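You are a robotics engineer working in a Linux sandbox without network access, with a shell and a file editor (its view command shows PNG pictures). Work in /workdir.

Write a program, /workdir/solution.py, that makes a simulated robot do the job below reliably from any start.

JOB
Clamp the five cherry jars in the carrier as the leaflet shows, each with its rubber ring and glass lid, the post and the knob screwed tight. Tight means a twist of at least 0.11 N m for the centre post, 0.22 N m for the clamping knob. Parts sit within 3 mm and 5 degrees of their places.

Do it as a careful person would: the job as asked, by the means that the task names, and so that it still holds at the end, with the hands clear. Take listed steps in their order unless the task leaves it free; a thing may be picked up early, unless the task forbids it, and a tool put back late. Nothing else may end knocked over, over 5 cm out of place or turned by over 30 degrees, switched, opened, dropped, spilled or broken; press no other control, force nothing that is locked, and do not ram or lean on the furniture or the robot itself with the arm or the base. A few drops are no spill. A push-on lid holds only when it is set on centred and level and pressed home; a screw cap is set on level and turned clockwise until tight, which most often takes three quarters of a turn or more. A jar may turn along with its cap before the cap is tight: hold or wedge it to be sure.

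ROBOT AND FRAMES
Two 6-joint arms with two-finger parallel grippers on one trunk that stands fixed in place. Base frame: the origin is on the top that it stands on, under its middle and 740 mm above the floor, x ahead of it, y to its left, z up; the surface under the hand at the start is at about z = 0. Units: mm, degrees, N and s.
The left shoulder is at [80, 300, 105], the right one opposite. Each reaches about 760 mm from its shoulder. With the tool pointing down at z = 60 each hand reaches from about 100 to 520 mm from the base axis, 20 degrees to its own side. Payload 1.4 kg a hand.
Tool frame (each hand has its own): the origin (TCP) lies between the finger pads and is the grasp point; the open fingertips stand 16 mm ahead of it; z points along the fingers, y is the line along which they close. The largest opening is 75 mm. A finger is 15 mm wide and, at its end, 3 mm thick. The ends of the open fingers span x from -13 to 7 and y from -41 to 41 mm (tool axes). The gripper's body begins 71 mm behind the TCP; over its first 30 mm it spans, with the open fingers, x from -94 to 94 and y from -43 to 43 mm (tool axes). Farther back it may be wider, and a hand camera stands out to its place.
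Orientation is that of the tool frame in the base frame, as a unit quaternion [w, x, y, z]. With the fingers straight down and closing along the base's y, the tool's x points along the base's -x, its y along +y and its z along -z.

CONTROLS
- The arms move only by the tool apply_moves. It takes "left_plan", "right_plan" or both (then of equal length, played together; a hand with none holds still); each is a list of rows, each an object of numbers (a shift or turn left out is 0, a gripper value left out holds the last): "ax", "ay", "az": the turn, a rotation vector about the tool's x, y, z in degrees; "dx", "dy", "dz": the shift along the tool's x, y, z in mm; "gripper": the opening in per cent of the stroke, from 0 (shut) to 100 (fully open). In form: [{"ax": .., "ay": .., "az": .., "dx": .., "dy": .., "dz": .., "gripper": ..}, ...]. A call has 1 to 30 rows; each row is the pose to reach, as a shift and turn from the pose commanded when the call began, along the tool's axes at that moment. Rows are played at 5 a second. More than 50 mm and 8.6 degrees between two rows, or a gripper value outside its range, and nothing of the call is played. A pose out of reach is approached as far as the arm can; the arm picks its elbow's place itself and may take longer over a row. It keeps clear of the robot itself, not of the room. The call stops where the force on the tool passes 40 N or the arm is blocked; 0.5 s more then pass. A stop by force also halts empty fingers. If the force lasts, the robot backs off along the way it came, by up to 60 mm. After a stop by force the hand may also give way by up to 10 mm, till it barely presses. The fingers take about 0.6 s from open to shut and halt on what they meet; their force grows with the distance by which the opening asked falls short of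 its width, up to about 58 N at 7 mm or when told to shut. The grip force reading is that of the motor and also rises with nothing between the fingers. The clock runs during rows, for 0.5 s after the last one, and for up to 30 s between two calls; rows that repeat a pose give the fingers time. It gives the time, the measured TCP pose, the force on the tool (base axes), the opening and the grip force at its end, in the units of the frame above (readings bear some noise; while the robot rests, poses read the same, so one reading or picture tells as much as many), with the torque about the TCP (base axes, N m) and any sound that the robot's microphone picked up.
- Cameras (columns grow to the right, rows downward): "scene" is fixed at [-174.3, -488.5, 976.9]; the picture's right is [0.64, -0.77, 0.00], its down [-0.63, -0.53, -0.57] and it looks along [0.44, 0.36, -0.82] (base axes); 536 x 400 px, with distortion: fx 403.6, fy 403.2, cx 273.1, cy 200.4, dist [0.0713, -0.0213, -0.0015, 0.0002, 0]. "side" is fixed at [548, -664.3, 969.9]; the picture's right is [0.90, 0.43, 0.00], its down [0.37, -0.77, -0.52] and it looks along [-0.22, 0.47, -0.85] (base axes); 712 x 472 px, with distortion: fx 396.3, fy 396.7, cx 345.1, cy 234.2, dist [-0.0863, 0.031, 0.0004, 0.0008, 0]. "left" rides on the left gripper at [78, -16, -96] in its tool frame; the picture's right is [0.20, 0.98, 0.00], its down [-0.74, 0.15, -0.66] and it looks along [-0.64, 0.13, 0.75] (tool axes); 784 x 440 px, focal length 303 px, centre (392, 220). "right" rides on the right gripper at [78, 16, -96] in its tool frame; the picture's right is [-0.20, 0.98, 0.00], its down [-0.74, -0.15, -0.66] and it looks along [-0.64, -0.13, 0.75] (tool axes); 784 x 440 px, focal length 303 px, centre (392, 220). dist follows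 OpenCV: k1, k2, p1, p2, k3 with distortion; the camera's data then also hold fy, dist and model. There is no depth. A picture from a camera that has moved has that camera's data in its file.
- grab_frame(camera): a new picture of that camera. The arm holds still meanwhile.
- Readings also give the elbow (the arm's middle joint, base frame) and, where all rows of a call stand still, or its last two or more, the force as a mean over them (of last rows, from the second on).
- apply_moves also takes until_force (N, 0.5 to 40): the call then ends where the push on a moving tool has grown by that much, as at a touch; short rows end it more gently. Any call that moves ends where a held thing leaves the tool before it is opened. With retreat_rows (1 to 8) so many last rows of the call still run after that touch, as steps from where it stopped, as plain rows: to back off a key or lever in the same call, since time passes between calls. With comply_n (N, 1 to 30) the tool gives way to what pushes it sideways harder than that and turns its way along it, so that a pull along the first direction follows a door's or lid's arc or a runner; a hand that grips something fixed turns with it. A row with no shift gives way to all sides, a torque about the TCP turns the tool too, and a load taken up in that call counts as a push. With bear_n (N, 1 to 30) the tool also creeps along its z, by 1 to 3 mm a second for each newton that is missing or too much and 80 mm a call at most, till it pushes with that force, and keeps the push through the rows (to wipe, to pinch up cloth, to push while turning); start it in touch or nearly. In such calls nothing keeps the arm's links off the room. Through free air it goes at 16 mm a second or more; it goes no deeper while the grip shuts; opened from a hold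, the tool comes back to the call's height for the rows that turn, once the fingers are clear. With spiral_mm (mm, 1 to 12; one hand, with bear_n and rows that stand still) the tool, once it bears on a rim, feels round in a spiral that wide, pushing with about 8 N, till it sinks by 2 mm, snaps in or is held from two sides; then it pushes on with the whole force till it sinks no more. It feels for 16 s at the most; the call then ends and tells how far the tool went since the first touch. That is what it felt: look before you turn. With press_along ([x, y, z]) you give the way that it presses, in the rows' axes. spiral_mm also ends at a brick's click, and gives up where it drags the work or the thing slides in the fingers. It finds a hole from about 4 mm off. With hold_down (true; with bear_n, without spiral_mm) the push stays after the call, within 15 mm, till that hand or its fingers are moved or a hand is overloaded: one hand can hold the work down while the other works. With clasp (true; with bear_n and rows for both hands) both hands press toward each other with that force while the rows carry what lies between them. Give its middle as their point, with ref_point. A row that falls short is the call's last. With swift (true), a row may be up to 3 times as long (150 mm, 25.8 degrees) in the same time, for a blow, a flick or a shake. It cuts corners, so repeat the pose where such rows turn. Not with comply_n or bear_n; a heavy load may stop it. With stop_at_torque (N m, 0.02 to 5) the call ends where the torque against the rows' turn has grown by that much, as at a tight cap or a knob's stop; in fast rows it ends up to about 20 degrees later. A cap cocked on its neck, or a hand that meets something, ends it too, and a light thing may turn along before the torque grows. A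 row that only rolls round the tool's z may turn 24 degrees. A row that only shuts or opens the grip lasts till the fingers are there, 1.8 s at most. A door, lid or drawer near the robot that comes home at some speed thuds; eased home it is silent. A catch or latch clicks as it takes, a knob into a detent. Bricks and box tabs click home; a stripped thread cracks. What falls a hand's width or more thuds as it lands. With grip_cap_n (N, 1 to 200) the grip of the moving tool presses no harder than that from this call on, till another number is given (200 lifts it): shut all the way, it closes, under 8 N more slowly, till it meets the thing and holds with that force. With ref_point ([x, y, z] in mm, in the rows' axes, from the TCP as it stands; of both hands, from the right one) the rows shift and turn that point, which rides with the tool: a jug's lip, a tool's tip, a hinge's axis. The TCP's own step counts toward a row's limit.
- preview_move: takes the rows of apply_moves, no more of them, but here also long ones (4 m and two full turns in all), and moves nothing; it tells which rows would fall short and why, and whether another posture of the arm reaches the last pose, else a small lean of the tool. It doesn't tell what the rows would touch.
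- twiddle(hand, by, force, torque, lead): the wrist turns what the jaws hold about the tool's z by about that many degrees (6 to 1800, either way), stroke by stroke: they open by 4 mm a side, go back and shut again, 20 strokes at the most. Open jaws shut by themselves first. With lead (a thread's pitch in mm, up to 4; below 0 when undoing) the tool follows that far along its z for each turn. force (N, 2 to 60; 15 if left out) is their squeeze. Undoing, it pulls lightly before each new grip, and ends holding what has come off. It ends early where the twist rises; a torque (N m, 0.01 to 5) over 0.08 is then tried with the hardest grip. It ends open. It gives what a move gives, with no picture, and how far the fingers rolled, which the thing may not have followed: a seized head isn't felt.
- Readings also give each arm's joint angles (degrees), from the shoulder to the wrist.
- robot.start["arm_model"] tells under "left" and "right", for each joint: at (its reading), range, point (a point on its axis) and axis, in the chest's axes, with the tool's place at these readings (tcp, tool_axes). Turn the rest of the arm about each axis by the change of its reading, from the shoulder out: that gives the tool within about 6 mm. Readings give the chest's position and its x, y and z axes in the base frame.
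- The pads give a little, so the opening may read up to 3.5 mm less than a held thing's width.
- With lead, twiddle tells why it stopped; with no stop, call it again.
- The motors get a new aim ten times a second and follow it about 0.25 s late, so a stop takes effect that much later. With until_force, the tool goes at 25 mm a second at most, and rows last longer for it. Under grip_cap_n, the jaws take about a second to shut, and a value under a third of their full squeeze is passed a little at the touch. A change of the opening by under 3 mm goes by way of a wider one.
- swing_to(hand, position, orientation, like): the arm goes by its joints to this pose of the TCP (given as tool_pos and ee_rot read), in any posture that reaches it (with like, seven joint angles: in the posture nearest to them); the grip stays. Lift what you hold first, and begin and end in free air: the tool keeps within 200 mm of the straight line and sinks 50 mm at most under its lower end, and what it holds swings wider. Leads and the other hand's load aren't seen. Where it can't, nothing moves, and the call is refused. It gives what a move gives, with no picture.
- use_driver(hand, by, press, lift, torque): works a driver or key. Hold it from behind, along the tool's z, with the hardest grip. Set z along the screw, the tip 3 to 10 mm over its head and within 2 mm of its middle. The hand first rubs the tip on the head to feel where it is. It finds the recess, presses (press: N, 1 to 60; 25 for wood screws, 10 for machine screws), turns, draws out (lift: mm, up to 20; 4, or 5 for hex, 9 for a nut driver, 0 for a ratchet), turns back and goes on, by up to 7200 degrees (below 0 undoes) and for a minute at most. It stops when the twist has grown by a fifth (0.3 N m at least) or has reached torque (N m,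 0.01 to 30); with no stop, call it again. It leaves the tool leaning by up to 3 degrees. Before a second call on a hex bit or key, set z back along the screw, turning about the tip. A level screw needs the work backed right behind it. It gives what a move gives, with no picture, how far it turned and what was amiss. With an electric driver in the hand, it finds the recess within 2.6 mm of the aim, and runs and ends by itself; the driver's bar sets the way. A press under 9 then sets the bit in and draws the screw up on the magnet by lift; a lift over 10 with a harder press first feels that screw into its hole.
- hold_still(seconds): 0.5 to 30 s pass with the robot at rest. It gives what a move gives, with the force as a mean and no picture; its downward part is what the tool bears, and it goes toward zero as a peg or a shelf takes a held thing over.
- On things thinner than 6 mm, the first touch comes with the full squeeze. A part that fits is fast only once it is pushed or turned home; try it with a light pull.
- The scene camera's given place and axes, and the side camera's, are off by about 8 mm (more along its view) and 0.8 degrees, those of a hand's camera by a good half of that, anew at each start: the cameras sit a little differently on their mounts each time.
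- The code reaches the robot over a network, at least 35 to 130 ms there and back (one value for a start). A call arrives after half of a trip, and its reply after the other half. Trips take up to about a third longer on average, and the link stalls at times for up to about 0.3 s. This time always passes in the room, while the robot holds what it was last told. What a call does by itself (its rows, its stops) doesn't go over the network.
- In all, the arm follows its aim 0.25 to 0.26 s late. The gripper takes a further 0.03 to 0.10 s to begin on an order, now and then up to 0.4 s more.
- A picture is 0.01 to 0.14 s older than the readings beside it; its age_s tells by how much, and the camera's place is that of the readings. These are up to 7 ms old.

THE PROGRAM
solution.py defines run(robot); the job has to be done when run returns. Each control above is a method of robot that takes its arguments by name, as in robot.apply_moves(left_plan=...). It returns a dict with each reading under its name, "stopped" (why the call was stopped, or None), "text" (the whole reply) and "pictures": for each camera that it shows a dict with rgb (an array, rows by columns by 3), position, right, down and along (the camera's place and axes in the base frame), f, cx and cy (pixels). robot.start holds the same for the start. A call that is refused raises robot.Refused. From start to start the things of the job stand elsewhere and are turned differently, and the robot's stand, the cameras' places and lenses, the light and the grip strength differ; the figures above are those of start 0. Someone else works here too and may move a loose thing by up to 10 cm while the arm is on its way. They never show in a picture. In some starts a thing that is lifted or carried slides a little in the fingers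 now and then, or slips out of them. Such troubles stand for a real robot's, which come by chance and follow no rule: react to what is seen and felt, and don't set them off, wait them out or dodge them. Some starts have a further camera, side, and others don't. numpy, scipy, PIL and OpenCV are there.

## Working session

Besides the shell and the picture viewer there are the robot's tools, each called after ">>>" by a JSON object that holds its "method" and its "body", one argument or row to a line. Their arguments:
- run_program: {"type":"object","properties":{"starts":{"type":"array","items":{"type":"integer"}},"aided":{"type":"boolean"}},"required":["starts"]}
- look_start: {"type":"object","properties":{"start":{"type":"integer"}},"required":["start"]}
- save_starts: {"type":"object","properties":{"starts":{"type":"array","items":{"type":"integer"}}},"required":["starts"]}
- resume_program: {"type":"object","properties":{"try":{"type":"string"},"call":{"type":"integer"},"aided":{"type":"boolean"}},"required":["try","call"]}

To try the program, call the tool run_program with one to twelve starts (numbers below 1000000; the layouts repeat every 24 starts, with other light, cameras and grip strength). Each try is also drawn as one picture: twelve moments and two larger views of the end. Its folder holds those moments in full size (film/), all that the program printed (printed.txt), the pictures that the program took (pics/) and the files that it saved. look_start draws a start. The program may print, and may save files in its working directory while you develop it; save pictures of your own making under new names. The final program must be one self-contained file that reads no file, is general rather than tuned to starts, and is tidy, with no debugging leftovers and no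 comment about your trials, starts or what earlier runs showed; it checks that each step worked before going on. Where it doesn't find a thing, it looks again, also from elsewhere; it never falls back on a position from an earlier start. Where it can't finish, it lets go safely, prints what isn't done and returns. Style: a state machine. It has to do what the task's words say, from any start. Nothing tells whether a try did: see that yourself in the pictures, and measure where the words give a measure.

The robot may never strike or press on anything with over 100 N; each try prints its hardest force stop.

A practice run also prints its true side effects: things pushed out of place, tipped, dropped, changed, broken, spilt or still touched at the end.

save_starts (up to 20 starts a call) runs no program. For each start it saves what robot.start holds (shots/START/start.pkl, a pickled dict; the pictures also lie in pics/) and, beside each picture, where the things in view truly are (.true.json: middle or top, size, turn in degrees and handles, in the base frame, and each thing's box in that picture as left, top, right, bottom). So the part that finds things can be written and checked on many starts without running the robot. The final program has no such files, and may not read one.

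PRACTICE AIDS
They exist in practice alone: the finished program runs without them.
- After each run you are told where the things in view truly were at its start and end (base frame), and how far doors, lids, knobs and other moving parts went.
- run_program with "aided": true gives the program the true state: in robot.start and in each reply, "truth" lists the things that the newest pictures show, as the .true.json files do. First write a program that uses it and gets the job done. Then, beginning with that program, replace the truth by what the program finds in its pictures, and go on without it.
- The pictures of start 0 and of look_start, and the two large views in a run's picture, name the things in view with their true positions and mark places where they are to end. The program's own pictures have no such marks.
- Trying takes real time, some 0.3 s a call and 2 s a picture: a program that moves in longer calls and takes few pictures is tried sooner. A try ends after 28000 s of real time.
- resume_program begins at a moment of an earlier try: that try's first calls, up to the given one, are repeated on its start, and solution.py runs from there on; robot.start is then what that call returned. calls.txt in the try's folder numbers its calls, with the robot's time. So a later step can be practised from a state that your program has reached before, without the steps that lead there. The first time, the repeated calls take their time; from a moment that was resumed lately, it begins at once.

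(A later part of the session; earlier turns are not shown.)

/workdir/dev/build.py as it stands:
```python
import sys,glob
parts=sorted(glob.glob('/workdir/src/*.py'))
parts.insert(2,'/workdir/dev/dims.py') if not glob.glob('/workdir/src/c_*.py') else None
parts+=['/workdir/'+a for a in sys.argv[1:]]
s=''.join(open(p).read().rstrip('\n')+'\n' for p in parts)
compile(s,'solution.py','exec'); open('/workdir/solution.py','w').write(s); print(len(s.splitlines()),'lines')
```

```bash
cd /workdir && cat src/g_room.py src/h_body.py
```

```text
# ---------------------------------------------------------------- keeping clear of the room

OPEN, SPILLING = 75., 22.
# Sections of a finger: place along the tool, rear edge, thickness.
FINGER_SECTIONS = [(16, -4.4, 2.8), (9, -11, 4), (2, -17, 5), (-5, -23, 6.3), (-11, -29, 7.4), (-24, -40, 12.5),
                   (-36, -53, 17.5), (-48, -70, 22.5), (-60, -94, 24.3), (-72, -94, 24.3)]
FINGER = np.array([[x, y, z] for z, rear, thick in FINGER_SECTIONS
                   for x in np.linspace(rear, 7, 2 + int((7 - rear) / 13)) for y in (0, thick)])
BODY_BALLS = np.array([[x, y, -86, 15] for x in (-78, -55, -32, -9) for y in (-32, 0, 32)]
                      + [[-44, 0, z, 36] for z in (-112, -140, -166)])
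CAMERA_BALLS = np.array([[x, y, -11, 13] for x in (-12, 12) for y in (-12, 12)] + [[0, 34, -22, 11], [0, 58, -30, 11]])
# The robot's mast, and each arm's foot with the plate under it, as columns.
TRUNK = np.array([[0, 0, 50, 50], [-5, 0, 38, 110], [-30, 0, 35, 1500]]
                 + [[60, 300 * side + y, 43, 10 if y else 130] for side in (1, -1) for y in (-65, 0, 65)], float)
# The robot keeps these balls of its right hand out of these rods (joint that carries it, two ends, radius).
GUARDED_FINGER = np.array([[-5, -1, -5, 23], [-5, 15, -57, 25], [-75, 10, -64, 29]])
GUARDED_HAND = np.array([[-58, 0, -85, 53], [90, 19, -116, 19], [63, 17, -107, 20]])
GUARDS = [(None, (60, -370, 35), (59, -225, 34), 35), (None, (60, 370, 35), (59, 225, 34), 43),
          (None, (-31, -7, 0), (-80, -17, 61), 82), (None, (-13, -1, 77), (-202, -11, 476), 34),
          (0, (-5, 0, -37), (17, 7, -6), 40), (1, (-15, 2, 7), (-36, -20, 259), 57)]
MIRRORED = {"right": np.ones(6), "left": np.array([-1., 1, 1, 1, -1, -1])}
PARKED = {hand: signs * [-45, -15, 80, 70, 0, 0] for hand, signs in MIRRORED.items()}


def hand_balls(hand):
    """Balls (centre and radius, tool frame) that cover a gripper's body and camera."""
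    return np.vstack([BODY_BALLS, np.c_[apply(nominal_mount(hand), CAMERA_BALLS[:, :3]), CAMERA_BALLS[:, 3]]])


def arm_balls(arm, q):
    """Centres and radii of balls that cover an arm, fingers aside."""
    frames = arm.true_links(q)
    shoulder, elbow, wrist = (frame[..., None, :3, 3] for frame in frames[1:4])
    hand = hand_balls(arm.hand)
    along = np.array([0, .25, .5, .75, 1])[:, None]
    centres = [apply(frames[6], hand[:, :3]), frames[4][..., None, :3, 3], elbow + (wrist - elbow) * along,
               shoulder + (elbow - shoulder) * along[2:4]]
    return np.concatenate(centres, -2), np.r_[hand[:, 3], 42, 52, 38, 38, 38, 48, 42, 42]


def to_guards(hand, qs, gap):
    """How far a hand is from where the robot would stop it for meeting its own body."""
    frames, finger = links("right", qs * MIRRORED[hand]), GUARDED_FINGER + [0, gap / 2, 0, 0]
    balls, distances = np.vstack([finger, finger * [1, -1, 1, 1], GUARDED_HAND]), []
    for joint, start, end, radius in GUARDS:
        centres = apply(frames[6] if joint is None else inv(frames[joint]) @ frames[6], balls[:, :3]) - start
        rod = np.subtract(end, start)
        along = np.clip(centres @ rod / (rod @ rod), 0, 1)
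        distances.append(norm(centres - along[..., None] * rod) - balls[:, 3] - radius)
    return np.min(distances, (0, -1))


def finger_points(gap):
    return np.vstack([(FINGER + [0, gap / 2, 0]) * [1, side, 1] for side in (1, -1)])


def skin(kind):
    """Points on the rims of a kind's columns."""
    return np.array([[*(polar(radius, angle) + [x, y]), z] for x, y, radius, top in COLUMNS[kind]
                     for angle in np.linspace(0, 360, 3 + int(radius / 2.5), endpoint=False)
                     for z in np.linspace(0, top, 1 + int(top / 30 + .75))])


def columns_of(kind, pose):
    """Upright columns (x, y, radius, top) that cover a thing at this pose."""
    if tilt_of(pose) > 12:
        points = apply(pose, skin(kind))
        return np.c_[points[:, :2], np.full(len(points), 5), points[:, 2]]
    columns = np.array(COLUMNS[kind], float)
    tops = apply(pose, columns[:, [0, 1, 3]])
    return np.c_[tops[:, :2], columns[:, 2], tops[:, 2]]


def to_columns(points, columns):
    """Distance from each point to the nearest column."""
    low, high = np.nanmin(points, (0, 1)) - 110, np.nanmax(points, (0, 1)) + 110
    near = ((columns[:, :2] + columns[:, 2:3] > low[:2]) & (columns[:, :2] - columns[:, 2:3] < high[:2])).all(1)
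    x, y, radius, top = columns[near & (columns[:, 3] > low[2])].T.astype(np.float32)
    points = points.astype(np.float32)
    out = np.hypot(points[..., :1] - x, points[..., 1:2] - y) - radius
    over = points[..., 2:] - top
    return np.where((out > 0) & (over > 0), np.hypot(out, over), np.maximum(out, over)).min(-1, initial=110)


class Room:
    """What one arm has to keep clear of while the other is parked.

    Fingers and load may touch the snug things and what is lower than floor; all else they may graze by so many mm.
    """

    def __init__(self, scene, arm, *gaps, snug=(), gone=(), empty=False, floor=0., graze=0.):
        gaps = gaps or [arm.gap]
        self.arm, self.floor, self.graze, self.gap = arm, floor, graze, max(gaps)
        self.points = np.vstack([finger_points(gap) for gap in gaps])
        load = None if empty else arm.held
        self.level = load.local if load and load.kind == "jar" and tilt_of(load.pose) < 45 else None
        if load:
            self.points = np.vstack([self.points, apply(load.local, skin(load.kind))])
        things = [thing for thing in scene.things if thing is not arm.held and thing not in gone]
        columns = {thing: columns_of(thing.kind, thing.pose) for thing in things}
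        other = scene.arms[OTHER[arm.hand]]
        self.everything = np.vstack([TRUNK, scene.rack, *columns.values()])
        others = np.vstack([TRUNK, scene.rack, *[columns[thing] for thing in things if thing not in snug]])
        self.others = others[others[:, 3] > floor]
        self.leaflet, self.wall = scene.leaflet, scene.wall()
        centres, radii = arm_balls(other, PARKED[other.hand])
        fingers = apply(other.true_pose(PARKED[other.hand]), np.array([[-10., 0, -25]]))
        self.other_arm = np.vstack([centres, fingers]), np.r_[radii, 60]

    def to_furniture(self, points, every):
        distance = self.wall - points[..., 0]
        if self.leaflet is not None:
            distance = np.minimum(distance, to_easel(self.leaflet, points))
        centres, radii = self.other_arm
        near = norm(centres - points.mean(-2, keepdims=True)).min(0) < 450
        if near.any():
            apart = norm(points[..., ::every, None, :] - centres[near]) - radii[near] - 52
            distance[..., ::every] = np.minimum(distance[..., ::every], apart.min(-1))
        return distance

    def clearance(self, qs):
        """Least distance to anything for each set of joint angles; far below zero beyond the joints' range."""
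        qs = np.reshape(qs, (-1, 6))
        result, valid = np.full(len(qs), -99.), joint_room(qs) > 0
        if valid.any():
            centres, radii = arm_balls(self.arm, qs[valid])
            body = np.minimum.reduce([to_columns(centres, self.everything), centres[..., 2],
                                      self.to_furniture(centres, 1)]) - radii
            points = apply(self.arm.true_pose(qs[valid]), self.points)
            tips = np.minimum.reduce([to_columns(points, self.others), points[..., 2] + 50 * (self.floor > 0),
                                      self.to_furniture(points, 3)]) + self.graze
            barred = np.maximum(effort(qs[valid, None], self.arm.barred).min(1, initial=200) - 30, 0)
            guards = to_guards(self.arm.hand, qs[valid], self.gap) + 1
            result[valid] = np.minimum.reduce([body.min(1), tips.min(1), guards, barred])
        return result

    def levelled(self, qs):
        """The same postures, but with a held jar as upright as the joints allow."""
        if self.level is None:
            return qs
        load = self.arm.true_pose(qs) @ self.level
        level = self.arm.joints_for(shift(*load[:, :3, 3].T) @ turn(Z, yaw_of(load)) @ inv(self.level))
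        return np.clip(np.where(np.isfinite(level).all(1, keepdims=True), level, qs), Q_LOW + 1.5, Q_HIGH - 1.5)

    def slant(self, qs):
        """Tilt of a held jar."""
        return np.zeros(len(qs)) if self.level is None else tilt_of(self.arm.true_pose(qs) @ self.level)

    def headroom(self, qs, ends):
        """Height of fingers and load over a jar that might stand anywhere but near the ends of the way."""
        poses = self.arm.true_pose(qs)
        away = norm(poses[:, None, :2, 3] - self.arm.true_pose(ends)[:, :2, 3]).min(1)
        return apply(poses, self.points)[..., 2].min(1) + 15 - np.clip(away - 30, 0, HEIGHT["jar"])

    def line(self, a, b):
        qs = np.linspace(a, b, 3 + int(effort(a, b) / 14))
        qs[1:-1] = self.levelled(qs[1:-1])
        return qs

    def vias(self, a, b, count):
        """Postures to pass through: above and beside both ends, and high ones between them."""
        rng = np.random.default_rng(count)
        steps = np.array([[0, 0, z] for z in (15, 35, 60, 95)]
                         + [[*polar(r, angle), z] for angle in range(0, 360, 45) for r, z in ((60, 10), (110, 45))])
        near = [self.arm.joints_for(shift(*steps.T) @ self.arm.true_pose(q)) for q in (a, b)]
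        between = a + (b - a) * rng.uniform(0, 1, (count, 1)) + rng.normal(0, 1, (count, 6)) * [14, 16, 14, 14, 10, 20]
        between = np.clip(between - [0, 12, 0, 4, 0, 0], Q_LOW + 4, Q_HIGH - 4)
        qs = np.vstack(near + [self.levelled(between)])
        clear = self.clearance(qs) * (joint_room(qs) > 1) * (self.slant(qs) < SPILLING)
        return qs[(clear > 15) | (clear > 3) & (np.arange(len(qs)) < 2 * len(steps))]

    def price(self, qs, ends, least):
        """What a straight piece of way costs in length and risk; inf if it is not clear."""
        clear, slant = self.clearance(qs), self.slant(qs)
        if clear[1:-1].min() < least or slant[1:-1].max() > SPILLING:
            return np.inf
        risk = 12 * np.exp(-np.maximum(clear, 0) / 9) + 2 * ramp(self.headroom(qs, ends), 35, 0) + (slant / 8) ** 2
        return effort(qs[0], qs[-1]) * (1 + risk.mean()) + 25

    def route(self, a, b):
        """Postures from a to b with as much room as a short way allows, or None.

        Pieces are priced only as needed, and those not yet priced look less and less promising.
        """
        least = min(5, *(self.clearance([a, b]) - 1.5))
        for count in (30, 120):
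            nodes = np.vstack([a, b, self.vias(a, b, count)])
            hopes = effort(nodes[:, None], nodes[None]) * 1.25 + 25
            prices = np.full_like(hopes, np.nan)
            for tries in range(4 * count):
                costs = np.where(np.isnan(prices), hopes * (1 + tries / 40), prices)
                total, previous = dijkstra(costs, indices=1, return_predecessors=True)
                if not np.isfinite(total[0]):
                    break
                path = [0]
                while path[-1] != 1:
                    path.append(previous[path[-1]])
                pieces = {(i, j): self.line(nodes[i], nodes[j]) for i, j in zip(path, path[1:])}
                fresh = [piece for piece in pieces if np.isnan(prices[piece])]
                if not fresh:
                    return np.vstack([a] + [qs[1:] for qs in pieces.values()])
                for i, j in fresh:
                    prices[i, j] = prices[j, i] = self.price(pieces[i, j], nodes[:2], least)
        return None


def effort(a, b):
    """About how far the hand's parts travel between two postures."""
    return norm((a - b) * [7, 7, 6, 4, 3, 2])


# ---------------------------------------------------------------- moving

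ROW_KEYS = ("dx", "dy", "dz", "ax", "ay", "az")
SHORT = "the arm falls short of a pose"


class Trouble(Exception):
    """A step did not go as planned."""


def paced(hand, qs, steps):
    """Rows along a run of postures, each at most its step (mm) long, with a gentle start and end."""
    if not np.isfinite(qs).all():
        raise Trouble("a pose is out of reach")
    poses = forward(hand, qs)
    moves = vector_of(inv(poses[:-1]) @ poses[1:])
    steps = np.broadcast_to(steps, len(qs))
    lengths = np.maximum(norm(moves[:, :3]), 5.6 * norm(moves[:, 3:])) / np.minimum(steps[:-1], steps[1:])
    along = np.r_[0, np.cumsum(lengths + 1e-6)]
    weights = np.ones(int(along[-1]) + 3)
    weights[[0, -2, -1]] = .5, .5, 0
    stops = np.cumsum(weights) / weights.sum() * along[-1]
    return np.stack([np.interp(stops, along, joint) for joint in qs.T], 1)


class Body:
    """The robot's controls, in terms of where the tools truly are."""

    def __init__(self, robot, scene):
        self.robot, self.scene = robot, scene
        self.take(robot.start)

    def take(self, reply):
        self.reply = reply
        for hand, arm in self.scene.arms.items():
            read = shift(*reply[hand + "_tool_pos"])
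            read[:3, :3] = Rotation.from_quat(np.roll(reply[hand + "_ee_rot"], -1)).as_matrix()
            arm.moved_to(inverse(hand, read))
            arm.gap, arm.bears = reply[hand + "_finger_gap"], reply[hand + "_force"][2]
        return reply

    def attempt(self, arm, qs, gap=None, **options):
        """Play one row for each posture and return why that was stopped, if it was.

        The rows count from the measured pose, which takes out any lasting lag of the soft joints.
        """
        aim = forward(arm.hand, arm.q)
        for start in range(0, len(qs), 30):
            poses = forward(arm.hand, qs[start:start + 30])
            rows = [dict(zip(ROW_KEYS, map(float, step))) for step in vector_of(inv(aim) @ poses)]
            if gap is not None:
                rows = [dict(row, gripper=min(100 * gap / OPEN, 100.)) for row in rows]
            try:
                reply = self.take(self.robot.apply_moves(**{arm.hand + "_plan": rows}, **options))
            except self.robot.Refused as refusal:
                raise Trouble(f"a move was refused: {refusal}")
            if reply["stopped"]:
                return reply["stopped"]
            aim = poses[-1]
            if "out of reach" in reply["text"] and norm(difference(forward(arm.hand, arm.q), aim)[:3]) > 4:
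                return SHORT
        return None

    def play(self, arm, qs, gap=None):
        """Play rows that should go through; where the arm cannot follow, remember the place and come back."""
        way = np.vstack([arm.q, qs])
        stopped = self.attempt(arm, qs, gap)
        if stopped == SHORT:
            arm.bar()
            behind = way[:max(effort(way, arm.q).argmin(), 1)]
            self.attempt(arm, paced(arm.hand, np.vstack([arm.q, behind[::-1]]), 20))
        if stopped:
            raise Trouble(stopped)

    def glide(self, arm, pose, step=15.):
        """Move the tool in a straight line."""
        start = arm.pose
        way = difference(pose, start)
        qs = arm.joints_for(np.array([nudged(start, part * way) for part in np.linspace(0, 1, 9)]))
        self.play(arm, paced(arm.hand, qs, step))

    def settle(self, arm, pose, within, tries=2):
        """Correct the tool's place while the readings put it more than so many mm off."""
        for _ in range(tries):
            if norm(difference(pose, arm.pose)[:3]) > within:
                self.glide(arm, pose)

    def sweep(self, arm, goal):
        """Go straight to a posture, high above the table."""
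        self.play(arm, paced(arm.hand, np.linspace(arm.q, goal, 20), 44))

    def travel(self, arm, goal, short=0., gap=None):
        """Go to a posture by a clear way, or stop so far short of it."""
        room = Room(self.scene, arm, *{arm.gap, gap or arm.gap})
        qs = room.route(arm.q, goal) if np.isfinite(goal).all() else None
        if qs is None:
            raise Trouble("there is no clear way")
        if short:
            left = norm(forward(arm.hand, qs)[:, :3, 3] - forward(arm.hand, goal)[:3, 3]) + effort(qs, goal) / 4
            qs = qs[:max(np.argmax(left < 1.25 * short), 1)]
        if len(qs) > 1:
            self.play(arm, paced(arm.hand, qs, np.clip(room.clearance(qs), 10, 30 if arm.held else 42)), gap)

    def rise(self, arm, height):
        """Go up as far as may be, leaning within the plane of the fingers where the joints need that."""
        leans = turn(Y, np.array([0.] if arm.held else [0, 7, -7, 14, -14, 22, -22]))
        ends = (shift(z=height * np.array([1, .75, .5, .25]))[:, None] @ arm.pose @ leans).reshape(-1, 4, 4)
        qs, room = arm.joints_for(ends), Room(self.scene, arm)
        fine = (joint_room(qs) > 1) & (room.clearance(qs) > min(room.clearance(arm.q)[0] - 3, 3))
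        fine = fine if fine.any() else joint_room(qs) > 0
        if fine.any():
            self.glide(arm, ends[fine.argmax()], 9)

    def grip(self, arm, gap, force=200.):
        self.attempt(arm, np.tile(arm.q, (2, 1)), gap, grip_cap_n=force)

    def shoot(self, arm):
        return self.robot.grab_frame(camera=arm.hand)["pictures"][arm.hand]["rgb"]
```

```bash
cd /workdir && cat src/i_grasp.py
```

```text
# ---------------------------------------------------------------- choosing grasps

class Grip(NamedTuple):
    width: float    # of the part between the pads
    tip: float      # height of the lowest fingertip over the part's underside
    depth: float    # where along the fingers the part's axis crosses the pads
    force: float
    over: float     # height of the hand above its grasp before it comes down
    lift: float     # straight up after the grasp
    mouth: float    # height above its place at which the part first meets what it fits on


GRIPS = {"post": Grip(18.5, 55, 3, 200, 25, 26, 8.7),
         "jar": Grip(56, 36, 4, 40, 48, 25, 14),
         "ring": Grip(5.5, -.8, 14.5, 10, 25, 20, 8),
         "lid": Grip(56.6, 2.5, 11, 25, 28, 20, 7),
         "star": Grip(27, 8, 8, 40, 32, 20, 37.4),
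         "washer": Grip(24, 2, 11.5, 25, 28, 20, 18),
         "knob": Grip(35.5, 10, 8, 40, 30, 20, 9.5)}
HOVER = 6.
YAW_STEP = 7.2
YAWS, PITCHES = np.arange(0, 360, YAW_STEP), np.array([-35., -28, -20, -10, 0, 8, 16, 24, 31, 38, 45, 52])
# A ring is held by its wall, and hooked over a jar's neck at a slant.
WALL, SLANT, NECK = 25.75, 8., 10.
# Where a fallen part can be pinched, across the z of these frames, and how the hand may lean when it lets go.
HANDLES = {"post": [shift(z=30), shift(z=55)], "jar": [shift(z=45)], "lid": [shift(z=7)], "washer": [shift(z=5)],
           "knob": [shift(z=18)], "star": [shift(z=15)] + [shift(*at, 4) for at in POCKETS],
           "ring": [turn(Z, angle) @ shift(WALL, 0, 1.5) @ turn(X, 90) for angle in range(20, 341, 20)]}
LEANS = np.array([turn(axis, angle) @ DOWN for axis in (X, Y) for angle in range(-72, 73, 12)])


class Place(NamedTuple):
    """Where a part is to be put, in the frame of its holder (None for a halfway stop on the table)."""
    holder: Thing
    local: np.ndarray

    @property
    def pose(self):
        return self.local if self.holder is None else self.holder.pose @ self.local


class Plan(NamedTuple):
    """Without a place, the thing is only to be tumbled into a better pose."""
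    merit: float
    arm: Arm
    thing: Thing
    grasp: np.ndarray
    place: Place


def grasp_of(kind, yaw, pitch, aside=0., shallow=False):
    """Tool pose in a part's frame: the pads stay upright while the hand leans forward by pitch."""
    grip, (cosine, sine) = GRIPS[kind], polar(1, pitch)
    ahead, depth = (-1.5, 11) if shallow else (.06 * pitch, grip.depth)
    height = grip.tip + (16 - depth) * cosine + np.maximum((7 - ahead) * sine, (-4.4 - ahead) * sine)
    return turn(Z, yaw) @ shift(0, aside, height) @ turn(Y, -pitch) @ DOWN @ shift(-ahead, 0, -depth)


def all_grasps(kind, shallow=False):
    """Table of grasps, with a column for each yaw; shallow ones suit a post that lies on its side."""
    asides = (WALL, -WALL) if kind == "ring" else (0,)
    return np.vstack([grasp_of(kind, *np.meshgrid(YAWS, PITCHES), aside, shallow) for aside in asides])


def fingertip(grasps):
    return apply(grasps, np.array([[0, 0, 15.]]))[..., 0, :]


def steadiness(kind):
    """Upright grasps are the surest."""
    return 1 / (1 + (tilt_of(all_grasps(kind) @ DOWN) / 35) ** 2)


def yaw_merits(kind):
    """The fingers go on the post's flats, and well away from a ring's tab, which should stay in view."""
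    if kind == "ring":
        away = np.abs(bearing(fingertip(all_grasps(kind))))
        hidden = (apply(inv(all_grasps(kind)), TAB_SPOTS[:, :3])[..., 0].mean(-1) < 0) & (away < 165)
        return (away > 36) * (1 - .1 * (away < 140)) * (1 - .2 * hidden)
    return 1 - .5 * (np.abs(wrap(YAWS - 30, 60)) > 12) * (kind == "post")


def landing(kind, place, grasps):
    """Tool poses that leave a part at a place; a ring's far side hangs low while the fingers are just over the neck."""
    if kind != "ring" or place.holder is None:
        return place.pose @ grasps
    towards = turn(Z, bearing(fingertip(grasps)))
    slanted = towards @ shift(WALL) @ turn(Y, -SLANT) @ shift(-WALL) @ inv(towards) @ grasps
    return place.pose @ shift(z=NECK - apply(slanted, finger_points(GRIPS[kind].width))[..., 2].min(-1)) @ slanted


def turns_of(kind):
    """The turns with which a part is equally right in its place."""
    return {"ring": YAWS[:1], "star": YAWS[::10]}.get(kind, YAWS)


def approach_gap(kind):
    return min(GRIPS[kind].width + (14 if kind == "ring" else 24), OPEN)


def release_gap(kind):
    return GRIPS[kind].width + 10


def resting(pose):
    """The pose in which a thing is grasped: upright, unless it is clearly askew."""
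    return pose if tilt_of(pose) > ASKEW else upright(pose[:3, 3], yaw_of(pose))


def toppled(thing):
    return thing.kind == "post" and tilt_of(thing.pose) > 45


def merits(room, tools, heights):
    """How well, from 0 to 1, the arm fits at each tool pose and so far above it."""
    qs = room.arm.joints_for(shift(z=np.array(heights, float))[:, None] @ tools.reshape(-1, 4, 4))
    slack = joint_room(qs).min(0)
    result, reached = np.zeros(len(slack)), slack > 1.5
    if reached.any():
        clear = room.clearance(qs[:, reached]).reshape(len(heights), -1).min(0)
        result[reached] = (clear > 1.5) * (1 - np.exp(-np.abs(clear) / 8)) * (1 - np.exp(-slack[reached] / 4))
    return result.reshape(tools.shape[:-2])


def room_at(scene, arm, thing, pose, gap):
    """The room around a hand that takes or leaves a thing at a pose."""
    snug = [other for other in scene.things
            if other is thing or other.parent is not thing and norm((other.at - pose[:3, 3])[:2]) < 15]
    return Room(scene, arm, gap, snug=snug, gone=[thing], empty=True, floor=max(pose[2, 3], 0) + 5)


def pick_merits(scene, arm, thing, pose):
    """Merits of the grasps for a thing at a pose; a ring that sits askew is taken by its high side."""
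    grip, room = GRIPS[thing.kind], room_at(scene, arm, thing, pose, approach_gap(thing.kind))
    tools = resting(pose) @ all_grasps(thing.kind)
    table, heights = merits(room, tools, (0, grip.lift, grip.over)), fingertip(tools)[..., 2]
    if thing.kind == "ring" and tilt_of(pose) > ASKEW:
        table *= heights >= np.percentile(heights, 70)
    return table


def rescue_merits(scene, arm, thing, tools):
    """Merits of tool poses at a fallen thing, to which the hand comes along its fingers."""
    room = Room(scene, arm, release_gap(thing.kind), gone=[thing], empty=True, graze=4.5)
    return np.minimum.reduce([merits(room, tools, (0, 20, 40))]
                             + [merits(room, tools @ shift(z=-GRIPS[thing.kind].over * part), [0]) for part in (.5, 1)])


def grasp_merits(scene, arm, thing):
    """Merits of the grasps for a thing as it lies."""
    if not thing.fallen:
        return pick_merits(scene, arm, thing, thing.pose) * yaw_merits(thing.kind)
    tools = resting(thing.pose) @ all_grasps(thing.kind, toppled(thing))
    return rescue_merits(scene, arm, thing, tools) * np.maximum(yaw_merits(thing.kind), .1)


def place_merits(scene, arm, thing, place, grasps):
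    top = HOVER + 2 + GRIPS[thing.kind].mouth * (place.holder is not None)
    room = room_at(scene, arm, thing, place.pose, release_gap(thing.kind))
    return merits(room, landing(thing.kind, place, grasps), (0, top / 2, top))


def best_turn(kind, table):
    """A table of grasp merits at a place, given that the part may be turned as suits the grasp."""
    return np.max([np.roll(table, -round(angle / YAW_STEP), 1) for angle in turns_of(kind)], 0)


def best_plan(table, arm, thing, place):
    index = np.unravel_index(table.argmax(), table.shape)
    return Plan(table[index], arm, thing, all_grasps(thing.kind, toppled(thing))[index], place)


def free_spots(scene, thing):
    """A few bare spots on the table that suit the arms nearest to a thing and to the carrier."""
    grid = np.reshape(np.meshgrid(np.arange(130., 450, 20), np.arange(-460., 461, 20), [0.]), (3, -1)).T
    others = [columns_of(other.kind, other.pose) for other in scene.things if other is not thing]
    columns = np.vstack([TRUNK, scene.rack, *others])
    room = np.minimum(to_columns(grid[None], columns)[0], to_easel(scene.leaflet, grid)) - RADIUS[thing.kind]
    cost = 400 * np.exp(-room / 25)
    for point in (thing.at, scene.one("carrier").at):
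        base = min(map(base_of, SIDE), key=lambda base: norm(base - point))
        cost += np.abs(norm((grid - base)[:, :2]) - 300)
    for _ in range(4):
        best = cost.argmin()
        if room[best] > 12:
            yield grid[best]
        cost[norm(grid - grid[best]) < 90] = np.inf


def relay_plan(scene, thing, picks, seats):
    """The best way to bring a thing to a spot on the table from where it can go on to its place."""
    kind, plans = thing.kind, []
    liking = steadiness(kind) ** .2 * (.1 if kind == "post" else .55)
    for spot in free_spots(scene, thing):
        there = {arm: pick_merits(scene, arm, thing, upright(spot)) for arm in picks}
        for steps, yaw in enumerate(YAWS[:len(YAWS) // len(turns_of(kind))]):
            turned = {arm: np.roll(table, -steps, 1) for arm, table in there.items()}
            onward = max((turned[arm] * yaw_merits(kind) * seats[arm]).max() for arm in seats)
            plans += [best_plan(picks[arm] * best_turn(kind, turned[arm]) * liking * onward,
                                arm, thing, Place(None, upright(spot, yaw))) for arm in picks]
    return plans


def pinches(kind):
    """Grasps from any side, good only for getting hold of a part; the fingers must miss the rest of it."""
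    yaws, pitches = np.meshgrid(np.arange(0, 360, 90 if kind == "ring" else 15), np.arange(0, 360, 15))
    grasps = np.array(HANDLES[kind])[:, None, None] @ turn(Z, yaws) @ turn(Y, pitches) @ shift(-1, 0, -12)
    grasps = grasps.reshape(-1, 4, 4)
    x, y, z = np.moveaxis(apply(inv(grasps), np.vstack([solid.edges(UP)[0][::2] for solid in SOLIDS[kind]])), -1, 0)
    aside = np.abs(y) - GRIPS[kind].width / 2
    swept = (aside > 2.5) & (aside < 15 - z / 3) & (z < 17) & (x < 8) & (x > z - 22)
    return grasps[~(swept | (z < -58)).any(1)]


def promise(kind, loads):
    """How well a part will come to rest when it is let go in these attitudes; a post is to lie level."""
    miss = np.abs(tilt_of(loads) - 90 * (kind == "post"))
    return np.exp(-np.minimum(miss, 180 - miss if kind in ("ring", "washer") else miss) / 45)


def tumble_plan(scene, arm, thing):
    """A pinch with which a thing that lies badly can at least be laid down better."""
    grasps = pinches(thing.kind)
    grasps = grasps[tilt_of(thing.pose @ grasps) > 125]
    tools = resting(thing.pose) @ grasps
    prospect = promise(thing.kind, LEANS[tilt_of(LEANS) > 130, None] @ inv(grasps)).max(0)
    need = (.55 - .42 * promise(thing.kind, thing.pose)) / (1 + thing.tumbles) ** 2
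    table = need * prospect * rescue_merits(scene, arm, thing, tools) * tools[:, 2, 2] ** 2
    return Plan(table.max(), arm, thing, grasps[table.argmax()], None)


def dropping(scene, arm, thing):
    """Tool pose at which to let a held thing go over a bare spot, or None."""
    kind, room, best, found = thing.kind, Room(scene, arm, release_gap(thing.kind), empty=True), 0, None
    leans = (turn(Z, np.arange(0, 360, 24))[:, None] @ LEANS).reshape(-1, 4, 4)
    loads = leans @ thing.local
    points = apply(loads, skin(kind))
    foot = np.c_[points.mean(1)[:, :2], points[..., 2].min(1)]
    for spot in free_spots(scene, thing):
        worth = promise(kind, loads)
        if kind == "post":
            lying = shift(*spot[:2], 9.5) @ turn(Z, bearing(loads[:, :3, 2])) @ turn(Y, 90) @ shift(z=-50)
            onward = [rescue_merits(scene, either, thing, lying @ grasp_of(kind, 0, 45, shallow=True))
                      for either in scene.arms.values()]
            worth *= np.max(onward, 0) + .01
        for height in (3, 22, 45):
            tools = shift(*(spot - foot + height * UP).T) @ leans
            table = np.minimum(merits(room, tools, (0, 25)), merits(room, tools @ shift(z=-25), [0]))
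            table = np.sqrt(table) * worth * np.exp(-height / 60)
            if table.max() > best:
                best, found = table.max(), tools[table.argmax()]
    return found


def plan_for(scene, things, places):
    """Arm, thing and grasp for the hardest of some places, or None."""
    kind, arms = things[0].kind, scene.arms.values()
    choices = [{arm: steadiness(kind) * best_turn(kind, place_merits(scene, arm, things[0], place, all_grasps(kind)))
                for arm in arms} for place in places]
    place, seats = min(zip(places, choices), key=lambda choice: max(table.max() for table in choice[1].values()))
    picks = {thing: {arm: grasp_merits(scene, arm, thing) for arm in arms} for thing in things}
    liking = .1 if kind == "knob" and things[0].fallen else 1
    plans = [best_plan(picks[thing][arm] * seats[arm] * liking, arm, thing, place) for thing in things for arm in arms]
    if max(plan.merit for plan in plans) < .5:
        thing = max(things, key=lambda thing: max((table * steadiness(kind)).max() for table in picks[thing].values()))
        plans += relay_plan(scene, thing, picks[thing], seats)
    plans += [tumble_plan(scene, arm, thing) for thing in things if thing.fallen for arm in arms]
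    plan = max(plans, key=lambda plan: plan.merit)
    return plan if plan.merit > 0 else None


def halfway_stop(scene, arm, thing):
    """The best spot on the table to put a thing down as it is held, or None."""
    places = [Place(None, upright(spot, yaw)) for spot in free_spots(scene, thing) for yaw in YAWS[::5]]
    worth = [place_merits(scene, arm, thing, place, inv(thing.local)) for place in places]
    return places[np.argmax(worth)] if any(worth) else None


def lookout(scene, spot, yaw):
    """Arm and posture that show a spot on the table from above, if may be with the hand at this yaw."""
    tools = shift(*spot) @ all_grasps("jar") @ shift(40, 0, -130)
    liking = steadiness("jar") * (2 + np.cos(np.radians(YAWS - yaw)))
    tables = {arm: merits(Room(scene, arm, OPEN), tools, [0]) * liking for arm in scene.arms.values()}
    arm = max(tables, key=lambda arm: tables[arm].max())
    return arm, arm.joints_for(tools.reshape(-1, 4, 4)[tables[arm].argmax()])


class Stroke(NamedTuple):
    """How an arm turns a part on the spot: its grasp, and the hand's yaws at which a stroke may begin and end."""
    merit: float
    arm: Arm
    grasp: np.ndarray
    first: float
    last: float


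def stroke_for(scene, thing):
    """The arm and lean that give the longest stroke."""
    kind, strokes = thing.kind, []
    for arm in scene.arms.values():
        room = room_at(scene, arm, thing, thing.pose, release_gap(kind) + 4)
        table = merits(room, upright(thing.at) @ all_grasps(kind), (-2 * (kind == "knob"), 0))
        entry = merits(room, upright(thing.at) @ all_grasps(kind), (GRIPS[kind].over * .6,)) > 0
        for steps in range(3, 28):
            window = np.min([np.roll(table, step, 1) for step in range(steps + 1)], 0) * entry
            length = steps if kind == "knob" else min(steps, 9) + steps / 2
            worth = np.minimum(window, .45) * steadiness(kind) * length
            row, column = np.unravel_index(worth.argmax(), worth.shape)
            grasp, first = grasp_of(kind, 0., PITCHES[row]), YAWS[column]
            strokes.append(Stroke(worth.max(), arm, grasp, first, first - steps * YAW_STEP))
    return max(strokes, key=lambda stroke: stroke.merit)
```

```bash
cd /workdir && python dev/build.py dev/hook.py && df -h /workdir | tail -1
```

```text
2523 lines
/dev/vda        252G   25G   57G  31% /
```

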